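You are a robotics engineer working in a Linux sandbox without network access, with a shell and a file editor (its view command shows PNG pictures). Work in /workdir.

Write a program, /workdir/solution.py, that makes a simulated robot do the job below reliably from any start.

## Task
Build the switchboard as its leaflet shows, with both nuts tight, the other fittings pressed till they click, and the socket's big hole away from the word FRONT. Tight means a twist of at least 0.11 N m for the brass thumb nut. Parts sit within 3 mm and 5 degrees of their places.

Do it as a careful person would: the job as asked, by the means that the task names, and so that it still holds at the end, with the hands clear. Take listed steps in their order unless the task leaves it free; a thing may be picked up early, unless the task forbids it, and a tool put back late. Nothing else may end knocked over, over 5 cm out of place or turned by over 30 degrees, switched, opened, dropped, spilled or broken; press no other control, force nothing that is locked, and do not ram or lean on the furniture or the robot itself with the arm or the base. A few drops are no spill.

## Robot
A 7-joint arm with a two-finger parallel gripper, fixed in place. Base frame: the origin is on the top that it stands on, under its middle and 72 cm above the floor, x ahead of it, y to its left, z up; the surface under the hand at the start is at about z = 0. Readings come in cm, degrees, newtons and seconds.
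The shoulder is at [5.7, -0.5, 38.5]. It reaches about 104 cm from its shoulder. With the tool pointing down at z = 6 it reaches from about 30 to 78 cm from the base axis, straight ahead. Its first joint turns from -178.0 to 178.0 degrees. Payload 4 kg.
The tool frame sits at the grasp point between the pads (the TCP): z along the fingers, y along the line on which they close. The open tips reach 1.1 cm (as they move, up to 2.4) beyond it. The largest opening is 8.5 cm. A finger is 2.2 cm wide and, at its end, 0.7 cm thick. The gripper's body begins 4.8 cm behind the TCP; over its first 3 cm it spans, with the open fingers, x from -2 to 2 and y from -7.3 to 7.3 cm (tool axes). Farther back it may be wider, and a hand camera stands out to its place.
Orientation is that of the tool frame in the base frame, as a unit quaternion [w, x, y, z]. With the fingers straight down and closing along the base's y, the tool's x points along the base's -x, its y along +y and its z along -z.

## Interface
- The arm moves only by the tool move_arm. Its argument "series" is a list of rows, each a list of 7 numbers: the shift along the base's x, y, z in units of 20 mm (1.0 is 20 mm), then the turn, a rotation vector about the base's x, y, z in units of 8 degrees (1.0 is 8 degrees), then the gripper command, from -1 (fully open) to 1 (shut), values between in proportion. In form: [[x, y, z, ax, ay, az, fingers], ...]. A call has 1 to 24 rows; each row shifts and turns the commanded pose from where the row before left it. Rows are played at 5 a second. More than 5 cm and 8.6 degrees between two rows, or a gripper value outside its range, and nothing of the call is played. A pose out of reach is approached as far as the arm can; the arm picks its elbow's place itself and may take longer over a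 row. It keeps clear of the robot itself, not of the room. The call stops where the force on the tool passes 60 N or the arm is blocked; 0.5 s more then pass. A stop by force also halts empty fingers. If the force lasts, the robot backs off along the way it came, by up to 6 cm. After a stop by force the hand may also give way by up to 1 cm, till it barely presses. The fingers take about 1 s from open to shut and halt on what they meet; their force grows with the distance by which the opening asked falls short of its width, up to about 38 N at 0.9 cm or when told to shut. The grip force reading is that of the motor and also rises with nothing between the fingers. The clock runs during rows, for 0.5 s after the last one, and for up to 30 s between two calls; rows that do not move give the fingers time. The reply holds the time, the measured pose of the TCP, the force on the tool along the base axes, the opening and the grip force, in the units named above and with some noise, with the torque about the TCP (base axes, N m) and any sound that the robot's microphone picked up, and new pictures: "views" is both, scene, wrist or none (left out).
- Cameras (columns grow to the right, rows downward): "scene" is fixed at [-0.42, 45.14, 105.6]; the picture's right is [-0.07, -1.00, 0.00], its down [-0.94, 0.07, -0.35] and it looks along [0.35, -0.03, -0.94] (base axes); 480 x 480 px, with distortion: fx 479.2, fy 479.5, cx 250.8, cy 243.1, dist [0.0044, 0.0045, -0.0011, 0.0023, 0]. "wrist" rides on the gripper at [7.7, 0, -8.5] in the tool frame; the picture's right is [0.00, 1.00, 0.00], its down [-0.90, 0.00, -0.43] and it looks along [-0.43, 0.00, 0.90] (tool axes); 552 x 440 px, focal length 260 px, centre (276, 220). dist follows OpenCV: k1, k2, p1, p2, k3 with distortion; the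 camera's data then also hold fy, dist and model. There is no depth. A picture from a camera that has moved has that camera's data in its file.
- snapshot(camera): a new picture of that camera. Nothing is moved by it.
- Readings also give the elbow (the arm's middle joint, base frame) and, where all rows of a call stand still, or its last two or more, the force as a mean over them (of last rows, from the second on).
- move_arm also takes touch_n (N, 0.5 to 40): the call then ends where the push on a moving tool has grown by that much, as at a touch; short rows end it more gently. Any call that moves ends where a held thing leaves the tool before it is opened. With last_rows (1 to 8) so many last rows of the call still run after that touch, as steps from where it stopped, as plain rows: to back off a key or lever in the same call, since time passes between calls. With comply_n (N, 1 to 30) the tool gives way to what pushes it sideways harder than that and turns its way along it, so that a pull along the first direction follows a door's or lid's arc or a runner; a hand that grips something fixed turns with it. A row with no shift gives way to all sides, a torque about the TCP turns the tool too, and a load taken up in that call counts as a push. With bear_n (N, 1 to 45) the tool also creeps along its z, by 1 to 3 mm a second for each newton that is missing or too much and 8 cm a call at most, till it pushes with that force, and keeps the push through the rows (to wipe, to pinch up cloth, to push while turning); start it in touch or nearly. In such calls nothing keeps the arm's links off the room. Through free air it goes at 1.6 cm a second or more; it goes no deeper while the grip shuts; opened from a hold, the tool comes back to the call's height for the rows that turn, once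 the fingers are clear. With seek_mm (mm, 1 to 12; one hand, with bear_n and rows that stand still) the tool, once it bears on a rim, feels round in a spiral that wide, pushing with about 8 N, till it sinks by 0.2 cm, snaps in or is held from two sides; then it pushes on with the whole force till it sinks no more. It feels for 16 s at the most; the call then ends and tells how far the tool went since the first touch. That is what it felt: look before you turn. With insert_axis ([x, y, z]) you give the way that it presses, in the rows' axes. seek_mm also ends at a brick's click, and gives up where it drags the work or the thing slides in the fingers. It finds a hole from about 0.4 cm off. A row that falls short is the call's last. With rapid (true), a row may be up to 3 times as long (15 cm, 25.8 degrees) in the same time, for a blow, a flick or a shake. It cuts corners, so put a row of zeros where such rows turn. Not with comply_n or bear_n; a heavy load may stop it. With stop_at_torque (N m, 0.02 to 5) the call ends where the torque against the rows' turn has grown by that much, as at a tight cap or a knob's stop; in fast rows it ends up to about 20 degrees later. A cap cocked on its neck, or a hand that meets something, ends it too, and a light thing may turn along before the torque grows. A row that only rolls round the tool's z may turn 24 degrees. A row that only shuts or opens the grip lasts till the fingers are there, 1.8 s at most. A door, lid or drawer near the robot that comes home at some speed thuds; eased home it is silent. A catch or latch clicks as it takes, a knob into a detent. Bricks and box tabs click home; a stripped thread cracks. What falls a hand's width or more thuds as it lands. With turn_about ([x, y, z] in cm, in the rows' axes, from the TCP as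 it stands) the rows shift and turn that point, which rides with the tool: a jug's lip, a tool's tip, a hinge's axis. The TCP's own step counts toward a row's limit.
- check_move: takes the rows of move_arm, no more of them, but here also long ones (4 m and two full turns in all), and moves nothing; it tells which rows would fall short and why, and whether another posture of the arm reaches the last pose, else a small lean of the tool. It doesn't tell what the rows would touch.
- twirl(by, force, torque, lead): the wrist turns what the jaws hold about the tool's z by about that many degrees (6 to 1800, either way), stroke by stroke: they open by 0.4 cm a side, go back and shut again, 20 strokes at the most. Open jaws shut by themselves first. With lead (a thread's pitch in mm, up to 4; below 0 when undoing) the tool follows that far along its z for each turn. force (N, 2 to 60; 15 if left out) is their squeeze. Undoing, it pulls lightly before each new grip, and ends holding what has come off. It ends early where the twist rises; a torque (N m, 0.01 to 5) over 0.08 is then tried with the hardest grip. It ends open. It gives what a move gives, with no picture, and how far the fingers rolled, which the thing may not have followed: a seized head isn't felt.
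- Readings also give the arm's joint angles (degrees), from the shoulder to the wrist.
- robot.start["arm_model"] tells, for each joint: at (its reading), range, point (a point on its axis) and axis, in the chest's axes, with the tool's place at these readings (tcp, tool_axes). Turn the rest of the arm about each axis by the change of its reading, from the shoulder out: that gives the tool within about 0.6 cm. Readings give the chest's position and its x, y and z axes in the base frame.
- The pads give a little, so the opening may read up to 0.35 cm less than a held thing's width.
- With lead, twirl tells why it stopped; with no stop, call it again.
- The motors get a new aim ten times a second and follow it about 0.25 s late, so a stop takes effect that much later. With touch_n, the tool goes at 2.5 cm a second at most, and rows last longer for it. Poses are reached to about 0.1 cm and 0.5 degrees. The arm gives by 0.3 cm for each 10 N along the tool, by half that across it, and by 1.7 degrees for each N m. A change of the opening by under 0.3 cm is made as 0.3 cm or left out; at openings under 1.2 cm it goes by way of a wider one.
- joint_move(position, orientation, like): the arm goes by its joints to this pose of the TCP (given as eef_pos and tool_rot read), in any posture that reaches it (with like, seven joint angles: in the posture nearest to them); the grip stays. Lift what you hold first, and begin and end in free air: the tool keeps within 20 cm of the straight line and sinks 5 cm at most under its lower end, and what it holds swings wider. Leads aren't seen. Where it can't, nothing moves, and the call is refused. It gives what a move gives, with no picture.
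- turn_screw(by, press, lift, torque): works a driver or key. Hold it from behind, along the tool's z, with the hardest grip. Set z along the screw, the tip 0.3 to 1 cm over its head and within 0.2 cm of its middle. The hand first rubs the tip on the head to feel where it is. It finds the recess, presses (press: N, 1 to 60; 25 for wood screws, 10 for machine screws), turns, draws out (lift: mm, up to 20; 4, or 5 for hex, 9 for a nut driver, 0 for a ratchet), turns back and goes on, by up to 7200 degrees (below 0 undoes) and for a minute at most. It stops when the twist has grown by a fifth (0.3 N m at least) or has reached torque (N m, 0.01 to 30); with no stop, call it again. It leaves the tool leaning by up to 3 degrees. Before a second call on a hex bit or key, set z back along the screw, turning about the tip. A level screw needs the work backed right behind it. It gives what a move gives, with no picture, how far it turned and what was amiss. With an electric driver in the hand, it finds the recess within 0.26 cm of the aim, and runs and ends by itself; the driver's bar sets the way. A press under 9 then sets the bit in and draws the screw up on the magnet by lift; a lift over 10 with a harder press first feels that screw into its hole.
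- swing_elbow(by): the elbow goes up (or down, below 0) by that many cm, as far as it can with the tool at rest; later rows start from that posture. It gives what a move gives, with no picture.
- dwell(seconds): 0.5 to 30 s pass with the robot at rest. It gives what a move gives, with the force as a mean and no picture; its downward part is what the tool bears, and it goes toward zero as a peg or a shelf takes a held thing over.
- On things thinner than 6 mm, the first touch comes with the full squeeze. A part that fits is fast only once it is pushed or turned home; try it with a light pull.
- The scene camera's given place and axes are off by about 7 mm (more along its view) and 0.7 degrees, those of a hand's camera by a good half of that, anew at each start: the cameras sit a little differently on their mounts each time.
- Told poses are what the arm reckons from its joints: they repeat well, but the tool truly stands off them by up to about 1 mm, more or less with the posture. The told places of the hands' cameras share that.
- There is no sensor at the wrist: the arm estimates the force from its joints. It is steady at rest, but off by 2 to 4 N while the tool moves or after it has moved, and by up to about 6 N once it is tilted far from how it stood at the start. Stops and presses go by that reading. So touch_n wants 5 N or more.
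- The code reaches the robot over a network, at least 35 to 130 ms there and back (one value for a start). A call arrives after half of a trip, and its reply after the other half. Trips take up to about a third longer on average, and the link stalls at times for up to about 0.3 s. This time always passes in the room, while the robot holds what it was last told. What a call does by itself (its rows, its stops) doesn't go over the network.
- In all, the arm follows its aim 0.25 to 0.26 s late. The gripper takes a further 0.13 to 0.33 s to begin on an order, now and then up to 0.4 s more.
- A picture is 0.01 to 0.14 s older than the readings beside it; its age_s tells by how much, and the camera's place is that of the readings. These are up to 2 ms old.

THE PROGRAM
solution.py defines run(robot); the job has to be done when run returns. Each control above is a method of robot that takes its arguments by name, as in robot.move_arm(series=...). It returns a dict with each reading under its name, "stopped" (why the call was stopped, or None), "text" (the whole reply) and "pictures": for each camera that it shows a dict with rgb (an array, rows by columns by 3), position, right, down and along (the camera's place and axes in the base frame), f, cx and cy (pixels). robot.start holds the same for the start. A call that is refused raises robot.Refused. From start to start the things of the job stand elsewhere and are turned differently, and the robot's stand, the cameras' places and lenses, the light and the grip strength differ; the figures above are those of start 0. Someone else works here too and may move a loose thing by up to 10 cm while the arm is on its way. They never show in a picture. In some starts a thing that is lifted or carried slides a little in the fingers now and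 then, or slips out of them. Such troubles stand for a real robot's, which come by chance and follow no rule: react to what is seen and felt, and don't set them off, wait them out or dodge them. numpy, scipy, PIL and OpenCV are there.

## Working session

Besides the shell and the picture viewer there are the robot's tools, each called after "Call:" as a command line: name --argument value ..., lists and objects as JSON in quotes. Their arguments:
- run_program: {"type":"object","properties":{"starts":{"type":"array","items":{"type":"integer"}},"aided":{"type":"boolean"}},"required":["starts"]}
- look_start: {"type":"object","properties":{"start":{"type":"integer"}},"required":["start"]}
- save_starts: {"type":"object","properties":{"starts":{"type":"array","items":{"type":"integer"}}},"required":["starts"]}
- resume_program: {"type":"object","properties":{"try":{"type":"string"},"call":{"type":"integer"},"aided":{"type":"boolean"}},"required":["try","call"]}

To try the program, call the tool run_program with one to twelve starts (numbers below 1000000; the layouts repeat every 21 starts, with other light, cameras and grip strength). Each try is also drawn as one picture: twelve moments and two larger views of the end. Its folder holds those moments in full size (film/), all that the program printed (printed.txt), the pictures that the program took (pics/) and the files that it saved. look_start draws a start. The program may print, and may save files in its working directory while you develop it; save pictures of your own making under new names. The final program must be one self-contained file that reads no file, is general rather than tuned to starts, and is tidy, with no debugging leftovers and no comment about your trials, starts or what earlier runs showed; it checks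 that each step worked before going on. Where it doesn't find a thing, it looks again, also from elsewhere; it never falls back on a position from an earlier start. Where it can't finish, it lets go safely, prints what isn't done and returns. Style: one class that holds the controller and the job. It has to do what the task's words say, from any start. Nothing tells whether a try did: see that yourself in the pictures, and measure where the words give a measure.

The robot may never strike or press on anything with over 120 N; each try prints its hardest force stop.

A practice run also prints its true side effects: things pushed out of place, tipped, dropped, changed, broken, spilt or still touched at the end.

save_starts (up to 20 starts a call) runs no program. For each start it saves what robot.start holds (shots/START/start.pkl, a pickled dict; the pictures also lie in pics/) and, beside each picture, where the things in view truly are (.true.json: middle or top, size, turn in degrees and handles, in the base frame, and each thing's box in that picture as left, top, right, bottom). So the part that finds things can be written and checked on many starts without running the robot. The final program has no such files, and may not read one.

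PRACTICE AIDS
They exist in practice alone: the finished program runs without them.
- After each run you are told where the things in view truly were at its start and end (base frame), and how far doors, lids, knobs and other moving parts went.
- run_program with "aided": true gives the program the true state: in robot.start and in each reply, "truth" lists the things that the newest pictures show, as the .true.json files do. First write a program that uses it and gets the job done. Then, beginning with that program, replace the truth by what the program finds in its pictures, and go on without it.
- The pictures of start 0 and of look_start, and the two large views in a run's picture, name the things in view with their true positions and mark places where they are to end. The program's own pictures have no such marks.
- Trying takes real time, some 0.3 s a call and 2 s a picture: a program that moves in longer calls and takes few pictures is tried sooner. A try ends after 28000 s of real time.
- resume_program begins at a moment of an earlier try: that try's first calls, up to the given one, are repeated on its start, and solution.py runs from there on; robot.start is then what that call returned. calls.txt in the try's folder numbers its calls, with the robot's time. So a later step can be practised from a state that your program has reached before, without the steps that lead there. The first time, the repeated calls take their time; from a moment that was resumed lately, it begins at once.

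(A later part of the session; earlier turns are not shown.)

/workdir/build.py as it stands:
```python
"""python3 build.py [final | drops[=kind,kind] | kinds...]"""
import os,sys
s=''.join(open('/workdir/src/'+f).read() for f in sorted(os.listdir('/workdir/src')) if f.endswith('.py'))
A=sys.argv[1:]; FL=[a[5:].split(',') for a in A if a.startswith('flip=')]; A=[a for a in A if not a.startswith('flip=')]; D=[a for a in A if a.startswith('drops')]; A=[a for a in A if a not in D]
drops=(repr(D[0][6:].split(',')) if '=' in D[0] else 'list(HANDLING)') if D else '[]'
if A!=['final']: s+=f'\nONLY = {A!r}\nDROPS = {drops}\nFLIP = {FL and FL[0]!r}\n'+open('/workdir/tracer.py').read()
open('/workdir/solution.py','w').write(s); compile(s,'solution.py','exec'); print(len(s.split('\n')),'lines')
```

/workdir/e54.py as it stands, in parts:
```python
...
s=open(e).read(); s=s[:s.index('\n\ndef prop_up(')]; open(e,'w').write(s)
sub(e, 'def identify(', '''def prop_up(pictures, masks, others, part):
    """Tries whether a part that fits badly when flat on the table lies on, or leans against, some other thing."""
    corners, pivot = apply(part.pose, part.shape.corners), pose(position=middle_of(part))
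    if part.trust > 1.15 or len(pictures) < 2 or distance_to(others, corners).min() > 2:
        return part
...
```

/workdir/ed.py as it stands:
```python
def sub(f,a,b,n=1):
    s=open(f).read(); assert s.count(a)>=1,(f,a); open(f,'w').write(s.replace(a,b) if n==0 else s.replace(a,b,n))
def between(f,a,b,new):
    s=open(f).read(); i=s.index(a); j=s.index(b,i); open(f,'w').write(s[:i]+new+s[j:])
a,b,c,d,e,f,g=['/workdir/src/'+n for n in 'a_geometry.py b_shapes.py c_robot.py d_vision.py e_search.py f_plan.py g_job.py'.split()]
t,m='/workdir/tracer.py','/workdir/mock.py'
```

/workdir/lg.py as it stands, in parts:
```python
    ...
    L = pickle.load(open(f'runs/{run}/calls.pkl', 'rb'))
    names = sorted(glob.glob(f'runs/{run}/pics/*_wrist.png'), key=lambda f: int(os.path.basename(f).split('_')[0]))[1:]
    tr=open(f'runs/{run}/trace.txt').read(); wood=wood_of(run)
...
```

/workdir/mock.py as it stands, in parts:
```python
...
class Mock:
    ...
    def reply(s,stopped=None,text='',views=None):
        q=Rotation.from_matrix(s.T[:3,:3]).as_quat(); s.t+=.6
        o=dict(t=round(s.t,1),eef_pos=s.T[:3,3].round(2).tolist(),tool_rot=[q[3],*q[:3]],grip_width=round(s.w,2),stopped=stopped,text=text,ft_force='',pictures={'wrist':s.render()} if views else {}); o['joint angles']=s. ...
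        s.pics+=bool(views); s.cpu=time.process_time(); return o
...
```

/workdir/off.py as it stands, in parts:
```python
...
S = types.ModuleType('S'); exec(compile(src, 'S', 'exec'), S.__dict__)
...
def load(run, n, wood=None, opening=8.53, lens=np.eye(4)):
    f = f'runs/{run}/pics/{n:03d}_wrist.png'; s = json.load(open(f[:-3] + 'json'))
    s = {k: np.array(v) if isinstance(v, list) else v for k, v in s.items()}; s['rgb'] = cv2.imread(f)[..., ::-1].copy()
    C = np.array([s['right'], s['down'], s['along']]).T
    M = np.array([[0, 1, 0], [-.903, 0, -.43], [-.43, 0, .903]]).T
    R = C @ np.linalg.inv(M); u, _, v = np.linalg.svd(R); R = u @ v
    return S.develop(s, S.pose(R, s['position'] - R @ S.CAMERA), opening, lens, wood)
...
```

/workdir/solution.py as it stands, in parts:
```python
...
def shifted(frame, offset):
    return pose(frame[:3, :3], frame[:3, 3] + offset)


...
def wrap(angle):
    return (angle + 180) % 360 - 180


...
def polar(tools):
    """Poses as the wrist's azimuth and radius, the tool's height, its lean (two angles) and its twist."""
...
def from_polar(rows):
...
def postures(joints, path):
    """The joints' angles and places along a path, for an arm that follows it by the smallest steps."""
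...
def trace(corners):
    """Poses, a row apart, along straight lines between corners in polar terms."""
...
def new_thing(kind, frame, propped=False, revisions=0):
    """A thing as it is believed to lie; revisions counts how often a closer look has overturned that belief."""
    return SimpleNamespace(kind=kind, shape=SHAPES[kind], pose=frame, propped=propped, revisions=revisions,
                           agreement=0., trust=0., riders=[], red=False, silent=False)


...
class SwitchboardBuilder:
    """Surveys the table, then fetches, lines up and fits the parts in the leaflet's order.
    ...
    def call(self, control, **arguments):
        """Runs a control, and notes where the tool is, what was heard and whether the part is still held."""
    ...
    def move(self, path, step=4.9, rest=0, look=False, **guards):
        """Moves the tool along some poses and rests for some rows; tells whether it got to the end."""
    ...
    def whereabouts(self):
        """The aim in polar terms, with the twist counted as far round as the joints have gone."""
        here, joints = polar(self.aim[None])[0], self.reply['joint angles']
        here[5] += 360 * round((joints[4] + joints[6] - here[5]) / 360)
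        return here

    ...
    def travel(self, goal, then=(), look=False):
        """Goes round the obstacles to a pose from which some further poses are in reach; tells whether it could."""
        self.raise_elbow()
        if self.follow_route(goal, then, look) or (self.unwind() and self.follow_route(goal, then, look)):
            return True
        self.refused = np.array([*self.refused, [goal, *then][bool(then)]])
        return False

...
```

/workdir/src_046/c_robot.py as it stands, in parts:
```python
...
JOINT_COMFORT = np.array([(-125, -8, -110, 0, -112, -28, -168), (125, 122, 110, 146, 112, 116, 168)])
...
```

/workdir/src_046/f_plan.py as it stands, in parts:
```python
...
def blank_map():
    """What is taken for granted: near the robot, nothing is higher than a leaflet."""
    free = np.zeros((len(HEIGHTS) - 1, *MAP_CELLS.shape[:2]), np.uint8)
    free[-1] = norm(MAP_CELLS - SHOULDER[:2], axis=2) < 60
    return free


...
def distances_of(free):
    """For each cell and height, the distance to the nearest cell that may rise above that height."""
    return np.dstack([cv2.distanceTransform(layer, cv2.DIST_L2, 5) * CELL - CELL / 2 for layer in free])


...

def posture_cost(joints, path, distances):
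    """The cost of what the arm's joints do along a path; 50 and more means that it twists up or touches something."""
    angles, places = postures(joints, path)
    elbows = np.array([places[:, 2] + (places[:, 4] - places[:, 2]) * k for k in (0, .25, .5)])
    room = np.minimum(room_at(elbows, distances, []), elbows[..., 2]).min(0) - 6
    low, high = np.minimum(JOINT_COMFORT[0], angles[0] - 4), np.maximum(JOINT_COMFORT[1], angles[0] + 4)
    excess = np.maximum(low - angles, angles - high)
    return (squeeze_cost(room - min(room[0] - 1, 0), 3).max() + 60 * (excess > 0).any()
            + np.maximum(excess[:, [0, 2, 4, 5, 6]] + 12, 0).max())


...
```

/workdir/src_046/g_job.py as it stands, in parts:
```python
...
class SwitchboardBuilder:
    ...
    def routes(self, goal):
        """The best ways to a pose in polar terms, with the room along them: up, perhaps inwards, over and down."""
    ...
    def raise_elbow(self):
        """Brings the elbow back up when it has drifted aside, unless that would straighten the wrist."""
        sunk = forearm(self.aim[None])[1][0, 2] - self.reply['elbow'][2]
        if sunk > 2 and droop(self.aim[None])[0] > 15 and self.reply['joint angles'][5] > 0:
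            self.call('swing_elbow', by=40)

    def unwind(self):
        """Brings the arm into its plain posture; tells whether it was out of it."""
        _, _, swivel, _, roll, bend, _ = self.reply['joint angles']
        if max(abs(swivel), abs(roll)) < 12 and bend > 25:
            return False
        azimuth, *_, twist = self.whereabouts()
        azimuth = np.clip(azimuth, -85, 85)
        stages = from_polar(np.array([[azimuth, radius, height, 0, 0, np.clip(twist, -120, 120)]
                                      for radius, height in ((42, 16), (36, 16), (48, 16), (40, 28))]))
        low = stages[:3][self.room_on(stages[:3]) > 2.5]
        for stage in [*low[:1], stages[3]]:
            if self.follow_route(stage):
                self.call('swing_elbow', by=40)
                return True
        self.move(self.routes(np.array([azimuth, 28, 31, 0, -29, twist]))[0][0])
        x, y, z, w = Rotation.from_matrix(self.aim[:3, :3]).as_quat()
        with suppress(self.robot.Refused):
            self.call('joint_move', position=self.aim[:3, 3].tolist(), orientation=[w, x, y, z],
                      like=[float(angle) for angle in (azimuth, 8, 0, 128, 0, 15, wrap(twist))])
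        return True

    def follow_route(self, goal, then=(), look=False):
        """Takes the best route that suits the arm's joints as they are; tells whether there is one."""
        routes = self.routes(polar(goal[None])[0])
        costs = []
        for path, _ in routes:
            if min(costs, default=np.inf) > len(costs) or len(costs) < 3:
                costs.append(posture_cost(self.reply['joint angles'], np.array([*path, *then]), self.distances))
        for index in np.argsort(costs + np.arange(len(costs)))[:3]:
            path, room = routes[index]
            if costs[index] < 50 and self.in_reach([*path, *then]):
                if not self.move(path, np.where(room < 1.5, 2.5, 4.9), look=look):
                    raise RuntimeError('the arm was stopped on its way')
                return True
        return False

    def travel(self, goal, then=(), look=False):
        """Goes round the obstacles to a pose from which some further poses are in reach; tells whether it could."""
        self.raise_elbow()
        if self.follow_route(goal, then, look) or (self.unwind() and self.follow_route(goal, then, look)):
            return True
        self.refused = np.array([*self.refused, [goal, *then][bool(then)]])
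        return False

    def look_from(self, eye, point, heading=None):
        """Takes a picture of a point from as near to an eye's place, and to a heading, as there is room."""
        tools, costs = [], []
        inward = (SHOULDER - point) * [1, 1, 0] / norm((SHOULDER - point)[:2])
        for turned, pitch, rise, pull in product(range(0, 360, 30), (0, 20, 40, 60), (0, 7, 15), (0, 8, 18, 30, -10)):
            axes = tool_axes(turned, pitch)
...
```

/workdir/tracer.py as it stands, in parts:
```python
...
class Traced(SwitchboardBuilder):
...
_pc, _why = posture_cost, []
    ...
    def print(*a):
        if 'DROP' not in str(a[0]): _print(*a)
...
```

```bash
cd /workdir; awk '$2>680{printf "%s %d %s; ",$1,$2,substr($4,1,5)}' runs/046_start207/calls.txt | cut -c1-2300; echo; ls runs/046_start207/pics/*_wrist.png | sed 's/.*\///; s/_wrist.png//' | tail -12 | tr '\n' ' '; cat src/c_robot.py | sed -n 30,145p; python3 - <<'EOF'
import pickle,glob
for f in sorted(glob.glob('/workdir/runs/0[234]*/calls.pkl')):
    L=pickle.load(open(f,'rb'))
    for i,(n,k,o) in enumerate(L):
        if n=='joint_move':
            p=[x for x in L[:i] if 'joint angles' in x[2]][-1][2]
            print(f[14:26],i,o['grip_width'],o['finger_force'],[round(a) for a in p['joint angles']],'->',[round(a) for a in o['joint angles']])
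EOF
```

```text
154 681 move_; 155 682 check; 156 683 move_; 157 685 move_; 158 687 move_; 159 689 move_; 160 690 check; 161 694 move_; 162 696 move_; 163 697 move_; 164 699 move_; 165 699 check; 166 704 move_; 167 705 check; 168 705 move_; 169 708 move_; 170 710 move_; 171 712 move_; 172 715 swing; 173 716 check; 174 720 move_; 175 723 move_; 176 724 move_; 177 725 move_; 178 726 check; 179 729 move_; 180 730 check; 181 731 move_; 182 734 move_; 183 735 move_; 184 737 move_; 185 737 check; 186 741 move_; 187 743 move_; 188 745 move_; 189 746 move_; 190 747 move_; 191 750 move_; 192 753 move_; 193 754 move_; 194 756 move_; 195 758 swing; 196 758 check; 197 762 move_; 198 764 swing; 199 765 check; 200 769 move_; 201 770 check; 202 771 move_; 203 774 move_; 204 776 move_; 205 777 move_; 206 779 check; 207 785 move_; 208 786 move_; 209 788 move_; 210 790 move_; 211 791 move_; 212 794 swing; 213 795 check; 214 800 move_; 215 803 move_; 216 803 check; 217 804 move_; 218 807 move_; 219 809 move_; 220 811 move_; 221 811 check; 222 817 move_; 223 818 move_; 224 820 move_; 225 822 move_; 226 823 move_; 227 825 move_; 228 827 move_; 229 830 move_; 230 832 move_; 231 833 move_; 232 835 swing; 233 836 check; 234 840 move_; 235 841 check; 236 842 move_; 237 845 move_; 238 847 move_; 239 848 move_; 240 849 check; 241 851 move_; 242 853 move_; 243 854 move_; 244 855 move_; 245 857 check; 246 863 move_; 247 867 move_; 248 867 check; 249 868 move_; 250 871 move_; 251 873 move_; 252 874 move_; 253 881 move_; 254 887 move_; 255 893 move_; 256 898 move_; 257 903 move_; 258 911 move_; 259 921 move_; 260 927 move_; 261 933 move_; 262 941 move_; 263 949 move_; 264 957 move_; 265 965 move_; 266 972 move_; 267 979 move_; 268 985 move_; 269 992 move_; 270 1000 move_; 271 1008 move_; 272 1015 move_;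 273 1023 move_; 274 1032 move_; 275 1039 move_; 276 1045 move_; 277 1052 move_; 278 1064 move_; 279 1072 move_; 280 1080 move_; 281 1089 move_; 282 1097 move_; 283 1107 move_; 284 1119 move_; 285 1128 move_; 286 1138 move_; 287 1148 move_; 288 1158 move_; 289 1164 move_; 290 1170 move_; 291 1175 move_; 292 1180 move_; 293 1185 move_; 294 1192 move_; 295 1201 move_; 296 1207 move_; 297 1212 move_; 298 1219 move_; 299 1226 move_; 300 1234 move_; 301 1243 move_; 302 1249 move_; 303 1255 move_; 304 1263 move_; 

149 178 191 203 217 224 236 239 255 263 275 288             (1.5, [(y + .2, z - 4.1), (y + 3.1, z - 4.6), (max(y + 3.1, 6.), -6.), (6.8, -8.5), (.7, -7.7)])]


def hand_balls(opening):
    """Balls (x, y, z, radius in the tool frame) that cover the hand; the first twelve are the fingers' ends."""
    y, z = opening / 2, tip_reach(opening)
    finger = [(.6, y + .35, z - .5, .5), (.4, y + .65, z - 1.6, .75), (.4, y + .65, z - 2.9, .75),
              (.4, y + 1.7, z - 5.4, 1.4), (.4, 5.3, -7.3, 1.6)]
    return np.array([(i * x, j * y, z, radius) for x, y, z, radius in finger for i in (-1, 1) for j in (-1, 1)]
                    + [(0, 0, -10.4, 5.6), (0, 0, -15, 3.8)] + [(0, 0, -z, 4.7) for z in (19, 23, 27, HAND)]
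                    + [(8.3, 0, -9.7, 2.5)] + [(5.5, y, -15.5, 2.5) for y in (-3, 0, 3)])


def carried(tools, points):
    """Where points of the tool frame are for each of several poses."""
    return points @ tools[:, :3, :3].transpose(0, 2, 1) + tools[:, None, :3, 3]


def table_room(tools, opening):
    """How high the hand, but for the fingers' ends, stays over the table."""
    balls = hand_balls(opening)[12:]
    return (carried(tools, balls[:, :3])[..., 2] - balls[:, 3]).min(1)


def polar(tools):
    """Poses as the wrist's azimuth and radius, the tool's height, its lean (two angles) and its twist."""
    wrist = tools[:, :3, 3] - HAND * tools[:, :3, 2] - SHOULDER
    azimuth = bearing(wrist.T)
    local = turns(np.outer(-azimuth, Z)) @ tools[:, :3, :3] @ tool_axes(0)
    twist = np.degrees(np.arctan2(local[:, 1, 0] - local[:, 0, 1], local[:, 0, 0] + local[:, 1, 1]))
    lean = Rotation.from_matrix(local @ turns(np.outer(-twist, Z))).as_rotvec(degrees=True)
    return np.c_[azimuth, norm(wrist[:, :2], axis=1), tools[:, 2, 3], lean[:, :2], twist]


def from_polar(rows):
    around = turns(np.outer(rows[:, 0], Z))
    tools = np.tile(np.eye(4), (len(rows), 1, 1))
    tools[:, :3, :3] = around @ turns(rows[:, 3:6] * [1, 1, 0]) @ turns(np.outer(rows[:, 5], Z)) @ tool_axes(0)
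    tools[:, :3, 3] = SHOULDER + around[:, :, 0] * rows[:, 1:2] + HAND * tools[:, :3, 2]
    tools[:, 2, 3] = rows[:, 2]
    return tools


def forearm(tools):
    """The places of the wrist and of the raised elbow."""
    wrist = tools[:, :3, 3] - HAND * tools[:, :3, 2]
    distance = norm(wrist - SHOULDER, axis=1, keepdims=True)
    line = (wrist - SHOULDER) / distance
    up = Z - line * line[:, 2:]
    along = np.clip((UPPER_ARM ** 2 - FOREARM ** 2 + distance ** 2) / 2 / distance, 0, UPPER_ARM)
    return wrist, SHOULDER + along * line + np.sqrt(UPPER_ARM ** 2 - along ** 2) * up / norm(up, axis=1, keepdims=True)


def droop(tools):
    """How far the hand bends down from the line of the raised forearm, in the arm's plane."""
    wrist, elbow = forearm(tools)
    side = np.cross(Z, wrist - SHOULDER)
    sine = (np.cross(wrist - elbow, tools[:, :3, 2]) * side).sum(1) / norm(side, axis=1) / FOREARM
    return np.degrees(np.arcsin(np.clip(sine, -1, 1)))


def strain(tools):
    """How awkward poses are for the arm: 0 is easy, 50 and more is out of reach."""
    wrist, elbow = forearm(tools)
    distance = norm(wrist - SHOULDER, axis=1)
    bend = np.degrees(np.arccos(np.clip(((wrist - elbow) * tools[:, :3, 2]).sum(1) / FOREARM, -1, 1)))
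    azimuth, radius, *_, twist = polar(tools).T
    ahead = ((elbow - SHOULDER) * (wrist - SHOULDER))[:, :2].sum(1) / radius
    nearest = np.hypot(radius, np.maximum(np.abs(wrist[:, 2] + 1.5 - SHOULDER[2]) - 1.5, 0))
    slack = np.array([(nearest - 24.7) / 2, 72.6 - distance, (radius - 17) / 3, ahead / 3, (108 - bend) / 8,
                      (droop(tools) + 20) / 10, (101 - np.abs(azimuth)) / 2, (160 - np.abs(twist)) / 15])
    return (np.maximum(3 - slack, 0) + 50 * (slack < 0)).sum(0) + np.abs(twist) / 60


def links(joints):
    """The places and axes of the joints at some angles, and the pose of the arm's end."""
    frame, places, axes = pose(position=SHOULDER), [], []
    for angle, axis, length in zip(joints, JOINT_AXES, LINK_LENGTHS):
        places.append(frame[:3, 3])
        axes.append(frame[:3, :3] @ axis)
        frame = frame @ pose(turn(axis * angle)) @ pose(position=Z * length)
    return np.array(places), np.array(axes), frame


def postures(joints, path):
    """The joints' angles and places along a path, for an arm that follows it by the smallest steps."""
    angles, spots = [], []
    for goal in path @ inv(path[0]) @ links(joints)[2]:
        for _ in range(2):
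            places, axes, end = links(joints)
            slope = np.c_[np.cross(axes, end[:3, 3] - places) / 100, axes]
            miss = np.r_[np.degrees((goal - end)[:3, 3] / 100), turn_between(end, goal)]
            joints = joints + slope @ np.linalg.solve(slope.T @ slope + 1e-5 * np.eye(6), miss)
        angles.append(joints)
        spots.append(places)
    return np.array(angles), np.array(spots)


def difference(start, end):
    """The distance and the angle between two poses."""
    return norm(end[:3, 3] - start[:3, 3]), norm(turn_between(start, end))


def within(start, end, distance, angle):
    return bool((np.array(difference(start, end)) <= (distance, angle)).all())


def trace(corners):
    """Poses, a row apart, along straight lines between corners in polar terms."""
    rows = [corners[:1]]
    for start, end in zip(corners, corners[1:]):
        azimuth, radius, height, *lean, twist = end - start
        sweep = np.radians(azimuth) * (max(start[1], end[1]) + norm(start[3:5]) / 2)
        count = max((norm([sweep, radius, 1.5 * height]) + norm(lean) * .3) / 4.4, norm([*lean, azimuth + twist]) / 8)
        rows.append(np.linspace(start, end, int(np.ceil(count)) + 1)[1:])
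    return from_polar(np.vstack(rows))
021_start6/c 106 6.84 0.1 [-7, 14, -54, 126, -140, -21, -49] -> [36, 8, -4, 127, 2, 17, 169]
024_start4/c 90 6.04 0.0 [-17, 14, -52, 126, -141, -21, -45] -> [22, 8, -6, 127, 3, 16, 170]
029_start75/ 100 6.05 0.0 [-64, 14, -53, 126, -141, -20, -26] -> [-13, 8, 6, 127, -3, 16, -165]
032_start132 114 6.14 0.1 [-6, 14, -53, 126, -141, -21, -51] -> [36, 8, -4, 127, 3, 16, 164]
032_start138 111 6.16 0.0 [-66, 15, -55, 126, -139, -21, -28] -> [-18, 8, 2, 127, -3, 16, -165]
038_start180 161 6.08 0.0 [-61, 13, -51, 126, -142, -20, -46] -> [-22, 8, -4, 127, 2, 16, 169]
```

View /workdir/runs/046_start207/film.png

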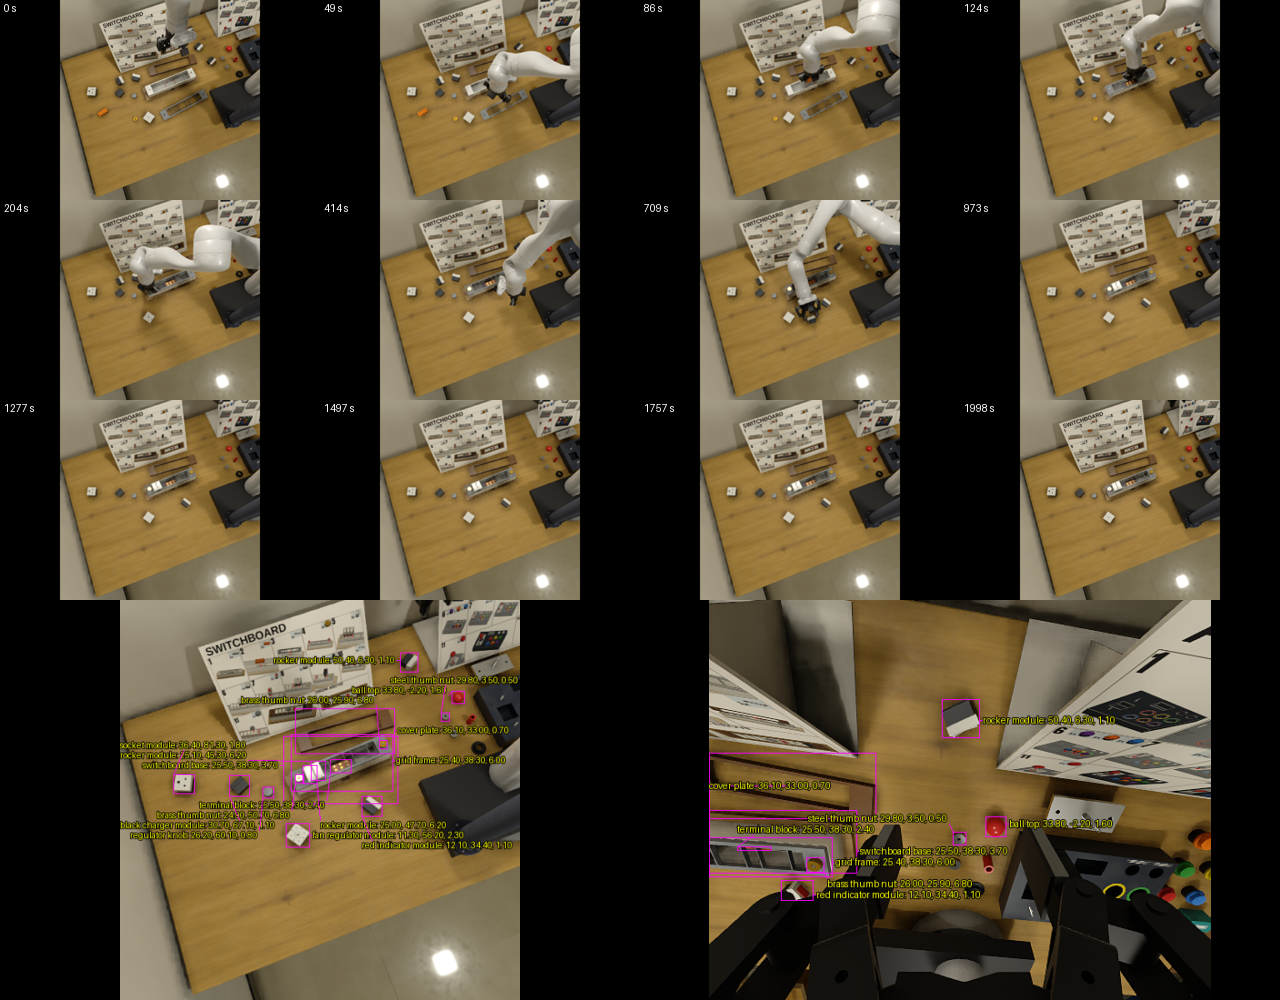

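```bash
cd /workdir; cp sol_046.py solution.py; cat >> solution.py <<'EOF'


def short(r):
    return ' | '.join(l for l in r['text'].split('\n') if not l.startswith(('chest', 'moment', 'tool_rot', 'ft_', 'mean', 'finger_f')))[:400]
def run(robot):
    np.set_printoptions(precision=1, suppress=True)
    b = SwitchboardBuilder(robot); b.opening = 0
    print(short(b.reply), b.whereabouts())
    def jm(goal, like):
        x, y, z, w = Rotation.from_matrix(goal[:3, :3]).as_quat()
        try:
            b.call('joint_move', position=goal[:3, 3].tolist(), orientation=[w, x, y, z], **({'like': [float(a) for a in like]} if like else {})); print('OK', short(b.reply)); return True
        except robot.Refused as e: print('REFUSED', polar(goal[None])[0], like, e)
    az, *_, tw = here = b.whereabouts(); top = here.copy(); top[2] = 25
    b.move(trace(np.array([here, top]))); print(short(b.reply), b.whereabouts())
    b.move(trace(np.array([top, [az, 28, 31, 0, -29, tw]]))); print(short(b.reply), b.whereabouts())
    plain = from_polar(np.array([[az, 40, 28, 0, 0, 0]]))[0]
    (jm(b.aim, (az, 8, 0, 128, 0, 15, wrap(tw))) or jm(plain, (az, 20, 0, 110, 0, 50, 0)) or jm(plain, None)
     or jm(shifted(b.aim, 3 * Z), list(b.reply['joint angles'])))
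EOF
```

```text
(no output)
```

Call:
resume_program --try "046_start207" --call 252

```text
start 207: the program ran to its end; ended at 882 s after 3 calls; force stops 0; side effects: sw rocker2 is still touched; picture: runs/047_start207/film.png
truly, at the start (base frame, cm): switchboard base middle [25.5, 38.4, 3.7], turned -88.0 degrees; grid frame middle [11.7, 35.4, 0.4], turned -82.0 degrees; terminal block middle [23.4, 79.2, 0.8], turned 104.0 degrees; brass thumb nut middle [13.6, 63.5, 0.5], turned -75.0 degrees; brass thumb nut middle [14.5, 15.7, 0.5], turned -112.0 degrees; rocker module middle [36.2, 55.6, 1.1], turned 144.0 degrees; rocker module middle [37.5, 64.7, 1.1], turned 100.0 degrees; rocker module middle [41.4, 14.1, 1.1], turned 27.0 degrees; fan regulator module middle [11.3, 56.2, 2.3], turned -145.0 degrees; red indicator module middle [30.2, 10.7, 1.1], turned 27.0 degrees; socket module middle [36.4, 81.3, 1.8], turned -23.0 degrees; black charger module middle [30.7, 67.1, 1.1], turned -154.0 degrees; cover plate middle [36.1, 33.0, 0.7], turned -94.0 degrees; regulator knob middle [26.2, 60.1, 0.8], turned -39.0 degrees; switchboard leaflet middle [51.9, 42.0, 13.3], turned -90.0 degrees
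truly, at the end (base frame, cm): switchboard base middle [25.5, 38.3, 3.7], turned -87.0 degrees; grid frame middle [25.4, 38.3, 6.0], turned -87.0 degrees; terminal block middle [25.5, 38.3, 2.4], turned 93.0 degrees; brass thumb nut middle [24.9, 50.7, 6.8], turned -76.0 degrees; brass thumb nut middle [26.0, 25.9, 6.8], turned -106.0 degrees; rocker module middle [25.0, 47.7, 6.2], turned 93.0 degrees; rocker module middle [25.1, 45.3, 6.2], turned -87.0 degrees; rocker module middle [50.2, 6.4, 29.5], turned 146.0 degrees; fan regulator module middle [11.3, 56.2, 2.3], turned -145.0 degrees; red indicator module middle [12.1, 34.4, 1.1], turned 120.0 degrees; socket module middle [36.4, 81.3, 1.8], turned -23.0 degrees; black charger module middle [30.7, 67.1, 1.1], turned -154.0 degrees; cover plate middle [36.1, 33.0, 0.7], turned -94.0 degrees; regulator knob middle [26.2, 60.1, 0.8], turned -39.0 degrees; ball top middle [33.8, -2.2, 1.6], turned -90.0 degrees; arcade stick leaflet middle [53.1, -20.5, 13.3], turned -90.0 degrees
t: 874.4 | eef_pos: [48.0, 10.21, 6.16] | grip_width: 4.49 | joint angles: [-15.0, 53.4, -31.9, 123.3, -69.3, -16.7, -72.3] | elbow: [38.3, -9.31, 63.8] | joints allow a turn about the tool's z of: [120.0, -360.0] [   7.7   35.7    6.2    8.4  -13.7 -147.9]
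t: 877.5 | eef_pos: [47.99, 10.18, 25.06] | grip_width: 4.49 | joint angles: [33.9, 22.1, 34.4, 118.2, -38.6, 36.2, -112.9] | elbow: [19.8, 8.49, 77.31] | joints allow a turn about the tool's z of: [90.0, -360.0] [   7.7   35.7   25.     8.4  -13.7 -147.9]
t: 879.1 | eef_pos: [48.57, 5.87, 30.95] | grip_width: 4.49 | joint angles: [46.5, 8.8, 44.0, 128.0, -24.9, 18.3, -123.0] | elbow: [11.3, 4.5, 80.0] | joints allow a turn about the tool's z of: [100.0, -360.0] [   7.7   28.    31.    -0.   -29.  -147.9]
OK t: 881.8 | eef_pos: [48.62, 5.72, 31.03] | grip_width: 4.49 | joint angles: [10.2, 7.7, 3.0, 126.7, -1.4, 16.9, -146.5] | elbow: [11.69, 0.5, 80.2]
```

```bash
cd /workdir; cp sol_046.py solution.py; cat >> solution.py <<'EOF'


def short(r):
    return ' | '.join(l for l in r['text'].split('\n') if not l.startswith(('chest', 'moment', 'tool_rot', 'ft_', 'mean', 'finger_f', 'grip')))[:300]
def run(robot):
    np.set_printoptions(precision=1, suppress=True)
    b = SwitchboardBuilder(robot); b.opening = 0
    def jm(goal, like):
        x, y, z, w = Rotation.from_matrix(goal[:3, :3]).as_quat()
        try:
            b.call('joint_move', position=goal[:3, 3].tolist(), orientation=[w, x, y, z], **({'like': [float(a) for a in like]} if like else {})); print('OK', short(b.reply)); return True
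        except robot.Refused as e: print('REFUSED', polar(goal[None])[0], e)
    az, *_, tw = here = b.whereabouts()
    path = trace(np.array([here, [az, 28, 31, 0, -29, tw]])); print('predicted', postures(b.reply['joint angles'], path)[0][-1])
    b.move(path); print(short(b.reply))
    if jm(b.aim, (az, 8, 0, 128, 0, 15, wrap(tw))): return
    b.call('swing_elbow', by=40); print(short(b.reply))
    if jm(b.aim, (az, 8, 0, 128, 0, 15, wrap(tw))): return
    for twist in (-60, 0, 60):
        b.move(trace(np.array([b.whereabouts(), [az, 28, 31, 0, -29, twist]]))); b.call('swing_elbow', by=40); print(short(b.reply))
        if jm(b.aim, (az, 8, 0, 128, 0, 15, twist)): return
EOF
```

```text
(no output)
```

Call:
resume_program --try "046_start207" --call 252

```text
start 207: the program ran to its end; ended at 893 s after 13 calls; force stops 0; side effects: sw rocker2 is still touched; picture: runs/048_start207/film.png
truly, at the start (base frame, cm): switchboard base middle [25.5, 38.4, 3.7], turned -88.0 degrees; grid frame middle [11.7, 35.4, 0.4], turned -82.0 degrees; terminal block middle [23.4, 79.2, 0.8], turned 104.0 degrees; brass thumb nut middle [13.6, 63.5, 0.5], turned -75.0 degrees; brass thumb nut middle [14.5, 15.7, 0.5], turned -112.0 degrees; rocker module middle [36.2, 55.6, 1.1], turned 144.0 degrees; rocker module middle [37.5, 64.7, 1.1], turned 100.0 degrees; rocker module middle [41.4, 14.1, 1.1], turned 27.0 degrees; fan regulator module middle [11.3, 56.2, 2.3], turned -145.0 degrees; red indicator module middle [30.2, 10.7, 1.1], turned 27.0 degrees; socket module middle [36.4, 81.3, 1.8], turned -23.0 degrees; black charger module middle [30.7, 67.1, 1.1], turned -154.0 degrees; cover plate middle [36.1, 33.0, 0.7], turned -94.0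 degrees; regulator knob middle [26.2, 60.1, 0.8], turned -39.0 degrees; switchboard leaflet middle [51.9, 42.0, 13.3], turned -90.0 degrees
truly, at the end (base frame, cm): switchboard base middle [25.5, 38.3, 3.7], turned -87.0 degrees; grid frame middle [25.4, 38.3, 6.0], turned -87.0 degrees; terminal block middle [25.5, 38.3, 2.4], turned 93.0 degrees; brass thumb nut middle [24.9, 50.7, 6.8], turned -76.0 degrees; brass thumb nut middle [26.0, 25.9, 6.8], turned -106.0 degrees; rocker module middle [25.0, 47.7, 6.2], turned 93.0 degrees; rocker module middle [25.1, 45.3, 6.2], turned -87.0 degrees; rocker module middle [49.3, 5.1, 28.9], turned -147.0 degrees; fan regulator module middle [11.3, 56.2, 2.3], turned -145.0 degrees; red indicator module middle [12.1, 34.4, 1.1], turned 120.0 degrees; socket module middle [36.4, 81.3, 1.8], turned -23.0 degrees; black charger module middle [30.7, 67.1, 1.1], turned -154.0 degrees; cover plate middle [36.1, 33.0, 0.7], turned -94.0 degrees; regulator knob middle [26.2, 60.1, 0.8], turned -39.0 degrees; ball top middle [33.8, -2.2, 1.6], turned -90.0 degrees; arcade stick leaflet middle [53.1, -20.5, 13.3], turned -90.0 degrees
predicted [ -41.5   14.7  -58.5  126.7 -135.1  -21.5  -12. ]
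t: 877.3 | eef_pos: [48.58, 5.9, 30.96] | joint angles: [-42.8, 16.6, -61.0, 125.7, -131.4, -23.5, -15.1] | elbow: [13.8, -8.41, 79.01] | joints allow a turn about the tool's z of: [200.0, -220.0]
REFUSED [   7.7   28.    31.    -0.   -29.  -147.9] it found no way there; nothing moved
t: 878.8 | eef_pos: [48.61, 5.86, 30.98] | joint angles: [-38.0, 14.2, -54.0, 125.8, -138.5, -21.1, -8.2] | elbow: [13.21, -6.7, 79.41] | out of reach, approached as far as the arm can: row 1
REFUSED [   8.    28.    31.    -0.3  -29.1 -148.1] it found no way there; nothing moved
t: 883.8 | eef_pos: [48.58, 5.75, 30.97] | joint angles: [-36.0, 13.4, -50.8, 125.7, -142.8, -20.3, 83.8] | elbow: [13.0, -6.11, 79.49] | out of reach, approached as far as the arm can: row 1
REFUSED [  7.7  28.   31.   -0.1 -28.9 -60.3] it found no way there; nothing moved
t: 889.0 | eef_pos: [48.59, 5.83, 30.97] | joint angles: [-7.1, 8.4, -16.2, 126.7, -171.5, -16.2, 172.0] | elbow: [11.91, -1.29, 80.1] | out of reach, approached as far as the arm can: row 1
REFUSED [  7.6  27.9  31.    0.3 -29.1   0.3] it found no way there; nothing moved
t: 892.7 | eef_pos: [48.63, 5.81, 30.94] | joint angles: [-52.1, 28.5, -80.6, 125.6, -112.2, -37.1, 175.0] | elbow: [17.18, -16.09, 75.69] | out of reach, approached as far as the arm can: row 1
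REFUSED [  8.   28.   30.9  -0.4 -29.   59.5] it found no way there; nothing moved
```

```bash
cd /workdir; cat > e63.py <<'EOF'
from ed import *
sub(f, '''def posture_cost(joints, path, distances):''', '''def posture_cost(joints, path, distances, bounds=JOINT_COMFORT):''')
sub(f, "np.minimum(JOINT_COMFORT[0], angles[0] - 4), np.maximum(JOINT_COMFORT[1], angles[0] + 4)", "np.minimum(bounds[0], angles[0] - 4), np.maximum(bounds[1], angles[0] + 4)")
sub(g, '''        self.move(self.routes(np.array([azimuth, 28, 31, 0, -29, twist]))[0][0])
''', '''        paths = [path for path, _ in self.routes(np.array([azimuth, 28, 31, 0, -29, twist]))]
        self.move(min(paths, key=lambda path: postures(self.reply['joint angles'], path)[0][-1, 5] < 0))
''')
sub(g, '''        """Brings the arm into its plain posture; tells whether it was out of it."""''',
 '''        """Brings the arm into its plain posture, with the wrist bent forwards; tells whether it was out of it."""''')
sub(g, "def follow_route(self, goal, then=(), look=False):", "def follow_route(self, goal, then=(), look=False, bounds=JOINT_COMFORT):")
sub(g, '''                costs.append(posture_cost(self.reply['joint angles'], np.array([*path, *then]), self.distances))
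''', '''                costs.append(posture_cost(self.reply['joint angles'], np.array([*path, *then]), self.distances, bounds))
''')
between(g, '''        """Goes round the obstacles to a pose''', "        self.refused = np.array([*self.refused, [goal", '''        """Goes round the obstacles to a pose from which some further poses are in reach; tells whether it could.

        If the wrist can't be turned back over while a part is held, the joints may use their whole range.
        """
        self.raise_elbow()
        if self.follow_route(goal, then, look):
            return True
        if self.unwind():
            flipped = self.held and self.reply['joint angles'][5] < 0
            if self.follow_route(goal, then, look, JOINT_RANGE if flipped else JOINT_COMFORT):
                return True
''')
EOF
grep -n "JOINT_COMFORT\|JOINT_AXES =" src/c_robot.py; python3 -c "
import pickle; s=pickle.load(open('runs/040_start188/start.pkl','rb')); m=s['arm_model']; print([j['range'] for j in (m['joints'] if isinstance(m,dict) and 'joints' in m else m)])"
```

```text
10:JOINT_AXES = (Z, Y, -Z, Y, -Z, Y, -Z)
11:JOINT_COMFORT = np.array([(-125, -8, -110, 0, -112, -28, -168), (125, 122, 110, 146, 112, 116, 168)])Traceback (most recent call last):
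  File "<string>", line 2, in <module>
    import pickle; s=pickle.load(open('runs/040_start188/start.pkl','rb')); m=s['arm_model']; print([j['range'] for j in (m['joints'] if isinstance(m,dict) and 'joints' in m else m)])
                                                                                                     ~^^^^^^^^^
TypeError: string indices must be integers, not 'str'
```

```bash
cd /workdir; python3 -c "
import pickle; s=pickle.load(open('runs/040_start188/start.pkl','rb')); m=s['arm_model']
def f(o,p=''):
    if isinstance(o,dict):
        for k,v in o.items():
            if k=='range': print(p,v)
            else: f(v,p+'/'+k)
    elif isinstance(o,list):
        for v in o: f(v,p)
f(m)"; sed -n 5,13p src/c_robot.py
```

```text
 [[-175.0, 175.0], [-126.0, 126.0], [-175.0, 175.0], [2.0, 145.0], [-175.0, 175.0], [-117.0, 117.0], [-175.0, 175.0]]
SHOULDER = np.array([6., 0., 38.48])
UPPER_ARM, FOREARM, HAND = 42.08, 31.44, 30.95
OPEN = 8.53
CAMERA = np.array([7.7, 0., -8.5])
STAND = np.array([(-20., -12., 5.8), (11.3, 20.3, 8.8)])
JOINT_AXES = (Z, Y, -Z, Y, -Z, Y, -Z)
JOINT_COMFORT = np.array([(-125, -8, -110, 0, -112, -28, -168), (125, 122, 110, 146, 112, 116, 168)])
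LINK_LENGTHS = (0, UPPER_ARM, 0, FOREARM, 0, HAND, 0)
```

```bash
cd /workdir; cat >> e63.py <<'EOF'
sub(c, "LINK_LENGTHS = (", "JOINT_RANGE = np.array([(-170, -8, -170, 0, -170, -112, -170), (170, 122, 170, 146, 170, 116, 170)])\nLINK_LENGTHS = (")
EOF
PYTHONPATH=. python3 e63.py; cat > uw.py <<'EOF'
from off import *
from types import SimpleNamespace as N
def state(q,pol):
    b=S.SwitchboardBuilder.__new__(S.SwitchboardBuilder)
    b.aim=b.tool=S.from_polar(np.array([pol]))[0]; b.reply={'joint angles':np.array(q),'grip_width':4.5}; b.opening=4.5
    b.free=S.blank_map(); b.free[:]=1; b.free[:,0,0]=0; b.distances=S.distances_of(b.free)
    b.base=b.grid=b.held=None; b.loose=[]; b.blocks=[]
    return b
A=([-15,53.4,-31.9,123.3,-69.3,-16.7,-72.3],[7.7,35.7,6.2,8.4,-13.7,-147.9])
b=state(*A)
for p,_ in b.routes(np.array([7.7,28,31,0,-29,-147.9])): print(len(p),S.postures(b.reply['joint angles'],p)[0][-1].round())
for name,st in dict(stuck207=([-42.8,16.6,-61,125.7,-131.4,-23.5,-15.1],[7.7,28,31,0,-29,-147.9]),stuck195=([107.1,32.6,96.1,128.7,111,-46.1,129.9],[40,28,31,0,-29,240])).items():
    b=state(*st); ok=[0,0]; n=0
    for az in (20,70):
      for r,la,lb in ((35,0,0),(48,0,0),(40,0,-55),(45,55,0),(45,-55,0),(55,0,40)):
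        for tw in (-90,0,90):
            g=np.array([az,r,7,la,lb,tw]); n+=1
            R=b.routes(g)[:5]
            for i,B in enumerate((S.JOINT_COMFORT,S.JOINT_RANGE)): ok[i]+=min(S.posture_cost(b.reply['joint angles'],p,b.distances,B) for p,_ in R)<50
    print(name,ok,n)
EOF
time python3 uw.py
```

```text
11 [ -41.   15.  -58.  127. -135.  -21.  -12.]
15 [ -42.   15.  -60.  127. -134.  -22.  -13.]
13 [ -47.   18.  -67.  127. -127.  -25.  -20.]
13 [ -42.   15.  -59.  127. -135.  -22.  -13.]
15 [ -47.   18.  -66.  127. -128.  -25.  -19.]
16 [ -42.   15.  -59.  127. -134.  -22.  -13.]
16 [ -46.   17.  -66.  127. -128.  -24.  -19.]
16 [ -46.   17.  -65.  127. -129.  -24.  -18.]
14 [ -38.   13.  -53.  127. -139.  -20.   -8.]
16 [ -47.   18.  -67.  127. -127.  -25.  -20.]
16 [ -47.   18.  -67.  127. -127.  -25.  -20.]
17 [ -42.   15.  -60.  127. -134.  -22.  -13.]
stuck207 [np.int64(6), np.int64(28)] 36
stuck195 [np.int64(2), np.int64(24)] 36
real	1m27.721s
user	1m26.715s
sys	0m0.384s
```

```bash
cd /workdir; cat > e64.py <<'EOF'
from ed import *
sub(g, '''        paths = [path for path, _ in self.routes(np.array([azimuth, 28, 31, 0, -29, twist]))]
        self.move(min(paths, key=lambda path: postures(self.reply['joint angles'], path)[0][-1, 5] < 0))
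''', '''        self.move(self.routes(np.array([azimuth, 28, 31, 0, -29, twist]))[0][0])
''')
sub(t, "def posture_cost(joints, path, distances):\n    c = _pc(joints, path, distances)", "def posture_cost(joints, path, distances, *a):\n    c = _pc(joints, path, distances, *a)")
EOF
PYTHONPATH=. python3 e64.py; diff -r src_046 src; python3 build.py final; awk 'length>120' solution.py | wc -l; cp solution.py sol_049.py; cat > sm.py <<'EOF'
from off import *
from types import SimpleNamespace as N
class R:
    class Refused(Exception): pass
    def check_move(s,series): return {'text':'every row is in reach'}
    def joint_move(s,**k): raise s.Refused('no way')
b=S.SwitchboardBuilder.__new__(S.SwitchboardBuilder); b.robot=R(); b.clicks=b.pops=0; b.refused=np.zeros((0,4,4))
b.aim=b.tool=S.from_polar(np.array([[7.7,28,31,0,-29,-147.9]]))[0]; b.reply={'joint angles':np.array([-42.8,16.6,-61,125.7,-131.4,-23.5,-15.1]),'grip_width':4.5,'elbow':[13.8,-8.4,79]}; b.opening=0
b.free=S.blank_map(); b.free[:]=1; b.free[:,0,0]=0; b.distances=S.distances_of(b.free); b.base=b.grid=None; b.loose=[]; b.blocks=[]
b.held=S.new_thing('rocker',np.eye(4)); b.grasp=N(hold=np.eye(4),width=4.5)
def move(path,*a,**k):
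    b.reply['joint angles']=S.postures(b.reply['joint angles'],np.array([b.aim,*path]))[0][-1]; b.aim=b.tool=path[-1]; return True
b.move=move
print(b.travel(S.from_polar(np.array([[70,45,8,55,0,0.]]))[0]), b.reply['joint angles'])
EOF
timeout 60 python3 sm.py
```

```text
diff -r src_046/c_robot.py src/c_robot.py
11a12
> JOINT_RANGE = np.array([(-170, -8, -170, 0, -170, -112, -170), (170, 122, 170, 146, 170, 116, 170)])
diff -r src_046/f_plan.py src/f_plan.py
89c89
< def posture_cost(joints, path, distances):
---
> def posture_cost(joints, path, distances, bounds=JOINT_COMFORT):
94c94
<     low, high = np.minimum(JOINT_COMFORT[0], angles[0] - 4), np.maximum(JOINT_COMFORT[1], angles[0] + 4)
---
>     low, high = np.minimum(bounds[0], angles[0] - 4), np.maximum(bounds[1], angles[0] + 4)
diff -r src_046/g_job.py src/g_job.py
169c169
<         """Brings the arm into its plain posture; tells whether it was out of it."""
---
>         """Brings the arm into its plain posture, with the wrist bent forwards; tells whether it was out of it."""
189c189
<     def follow_route(self, goal, then=(), look=False):
---
>     def follow_route(self, goal, then=(), look=False, bounds=JOINT_COMFORT):
195c195
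<                 costs.append(posture_cost(self.reply['joint angles'], np.array([*path, *then]), self.distances))
---
>                 costs.append(posture_cost(self.reply['joint angles'], np.array([*path, *then]), self.distances, bounds))
205c205,208
<         """Goes round the obstacles to a pose from which some further poses are in reach; tells whether it could."""
---
>         """Goes round the obstacles to a pose from which some further poses are in reach; tells whether it could.
> 
>         If the wrist can't be turned back over while a part is held, the joints may use their whole range.
>         """
207c210
<         if self.follow_route(goal, then, look) or (self.unwind() and self.follow_route(goal, then, look)):
---
>         if self.follow_route(goal, then, look):
208a212,215
>         if self.unwind():
>             flipped = self.held and self.reply['joint angles'][5] < 0
>             if self.follow_route(goal, then, look, JOINT_RANGE if flipped else JOINT_COMFORT):
>                 return True
2119 lines
0
True [ 43.7   74.93 -42.41 103.55 -39.22  21.88  47.19]
```

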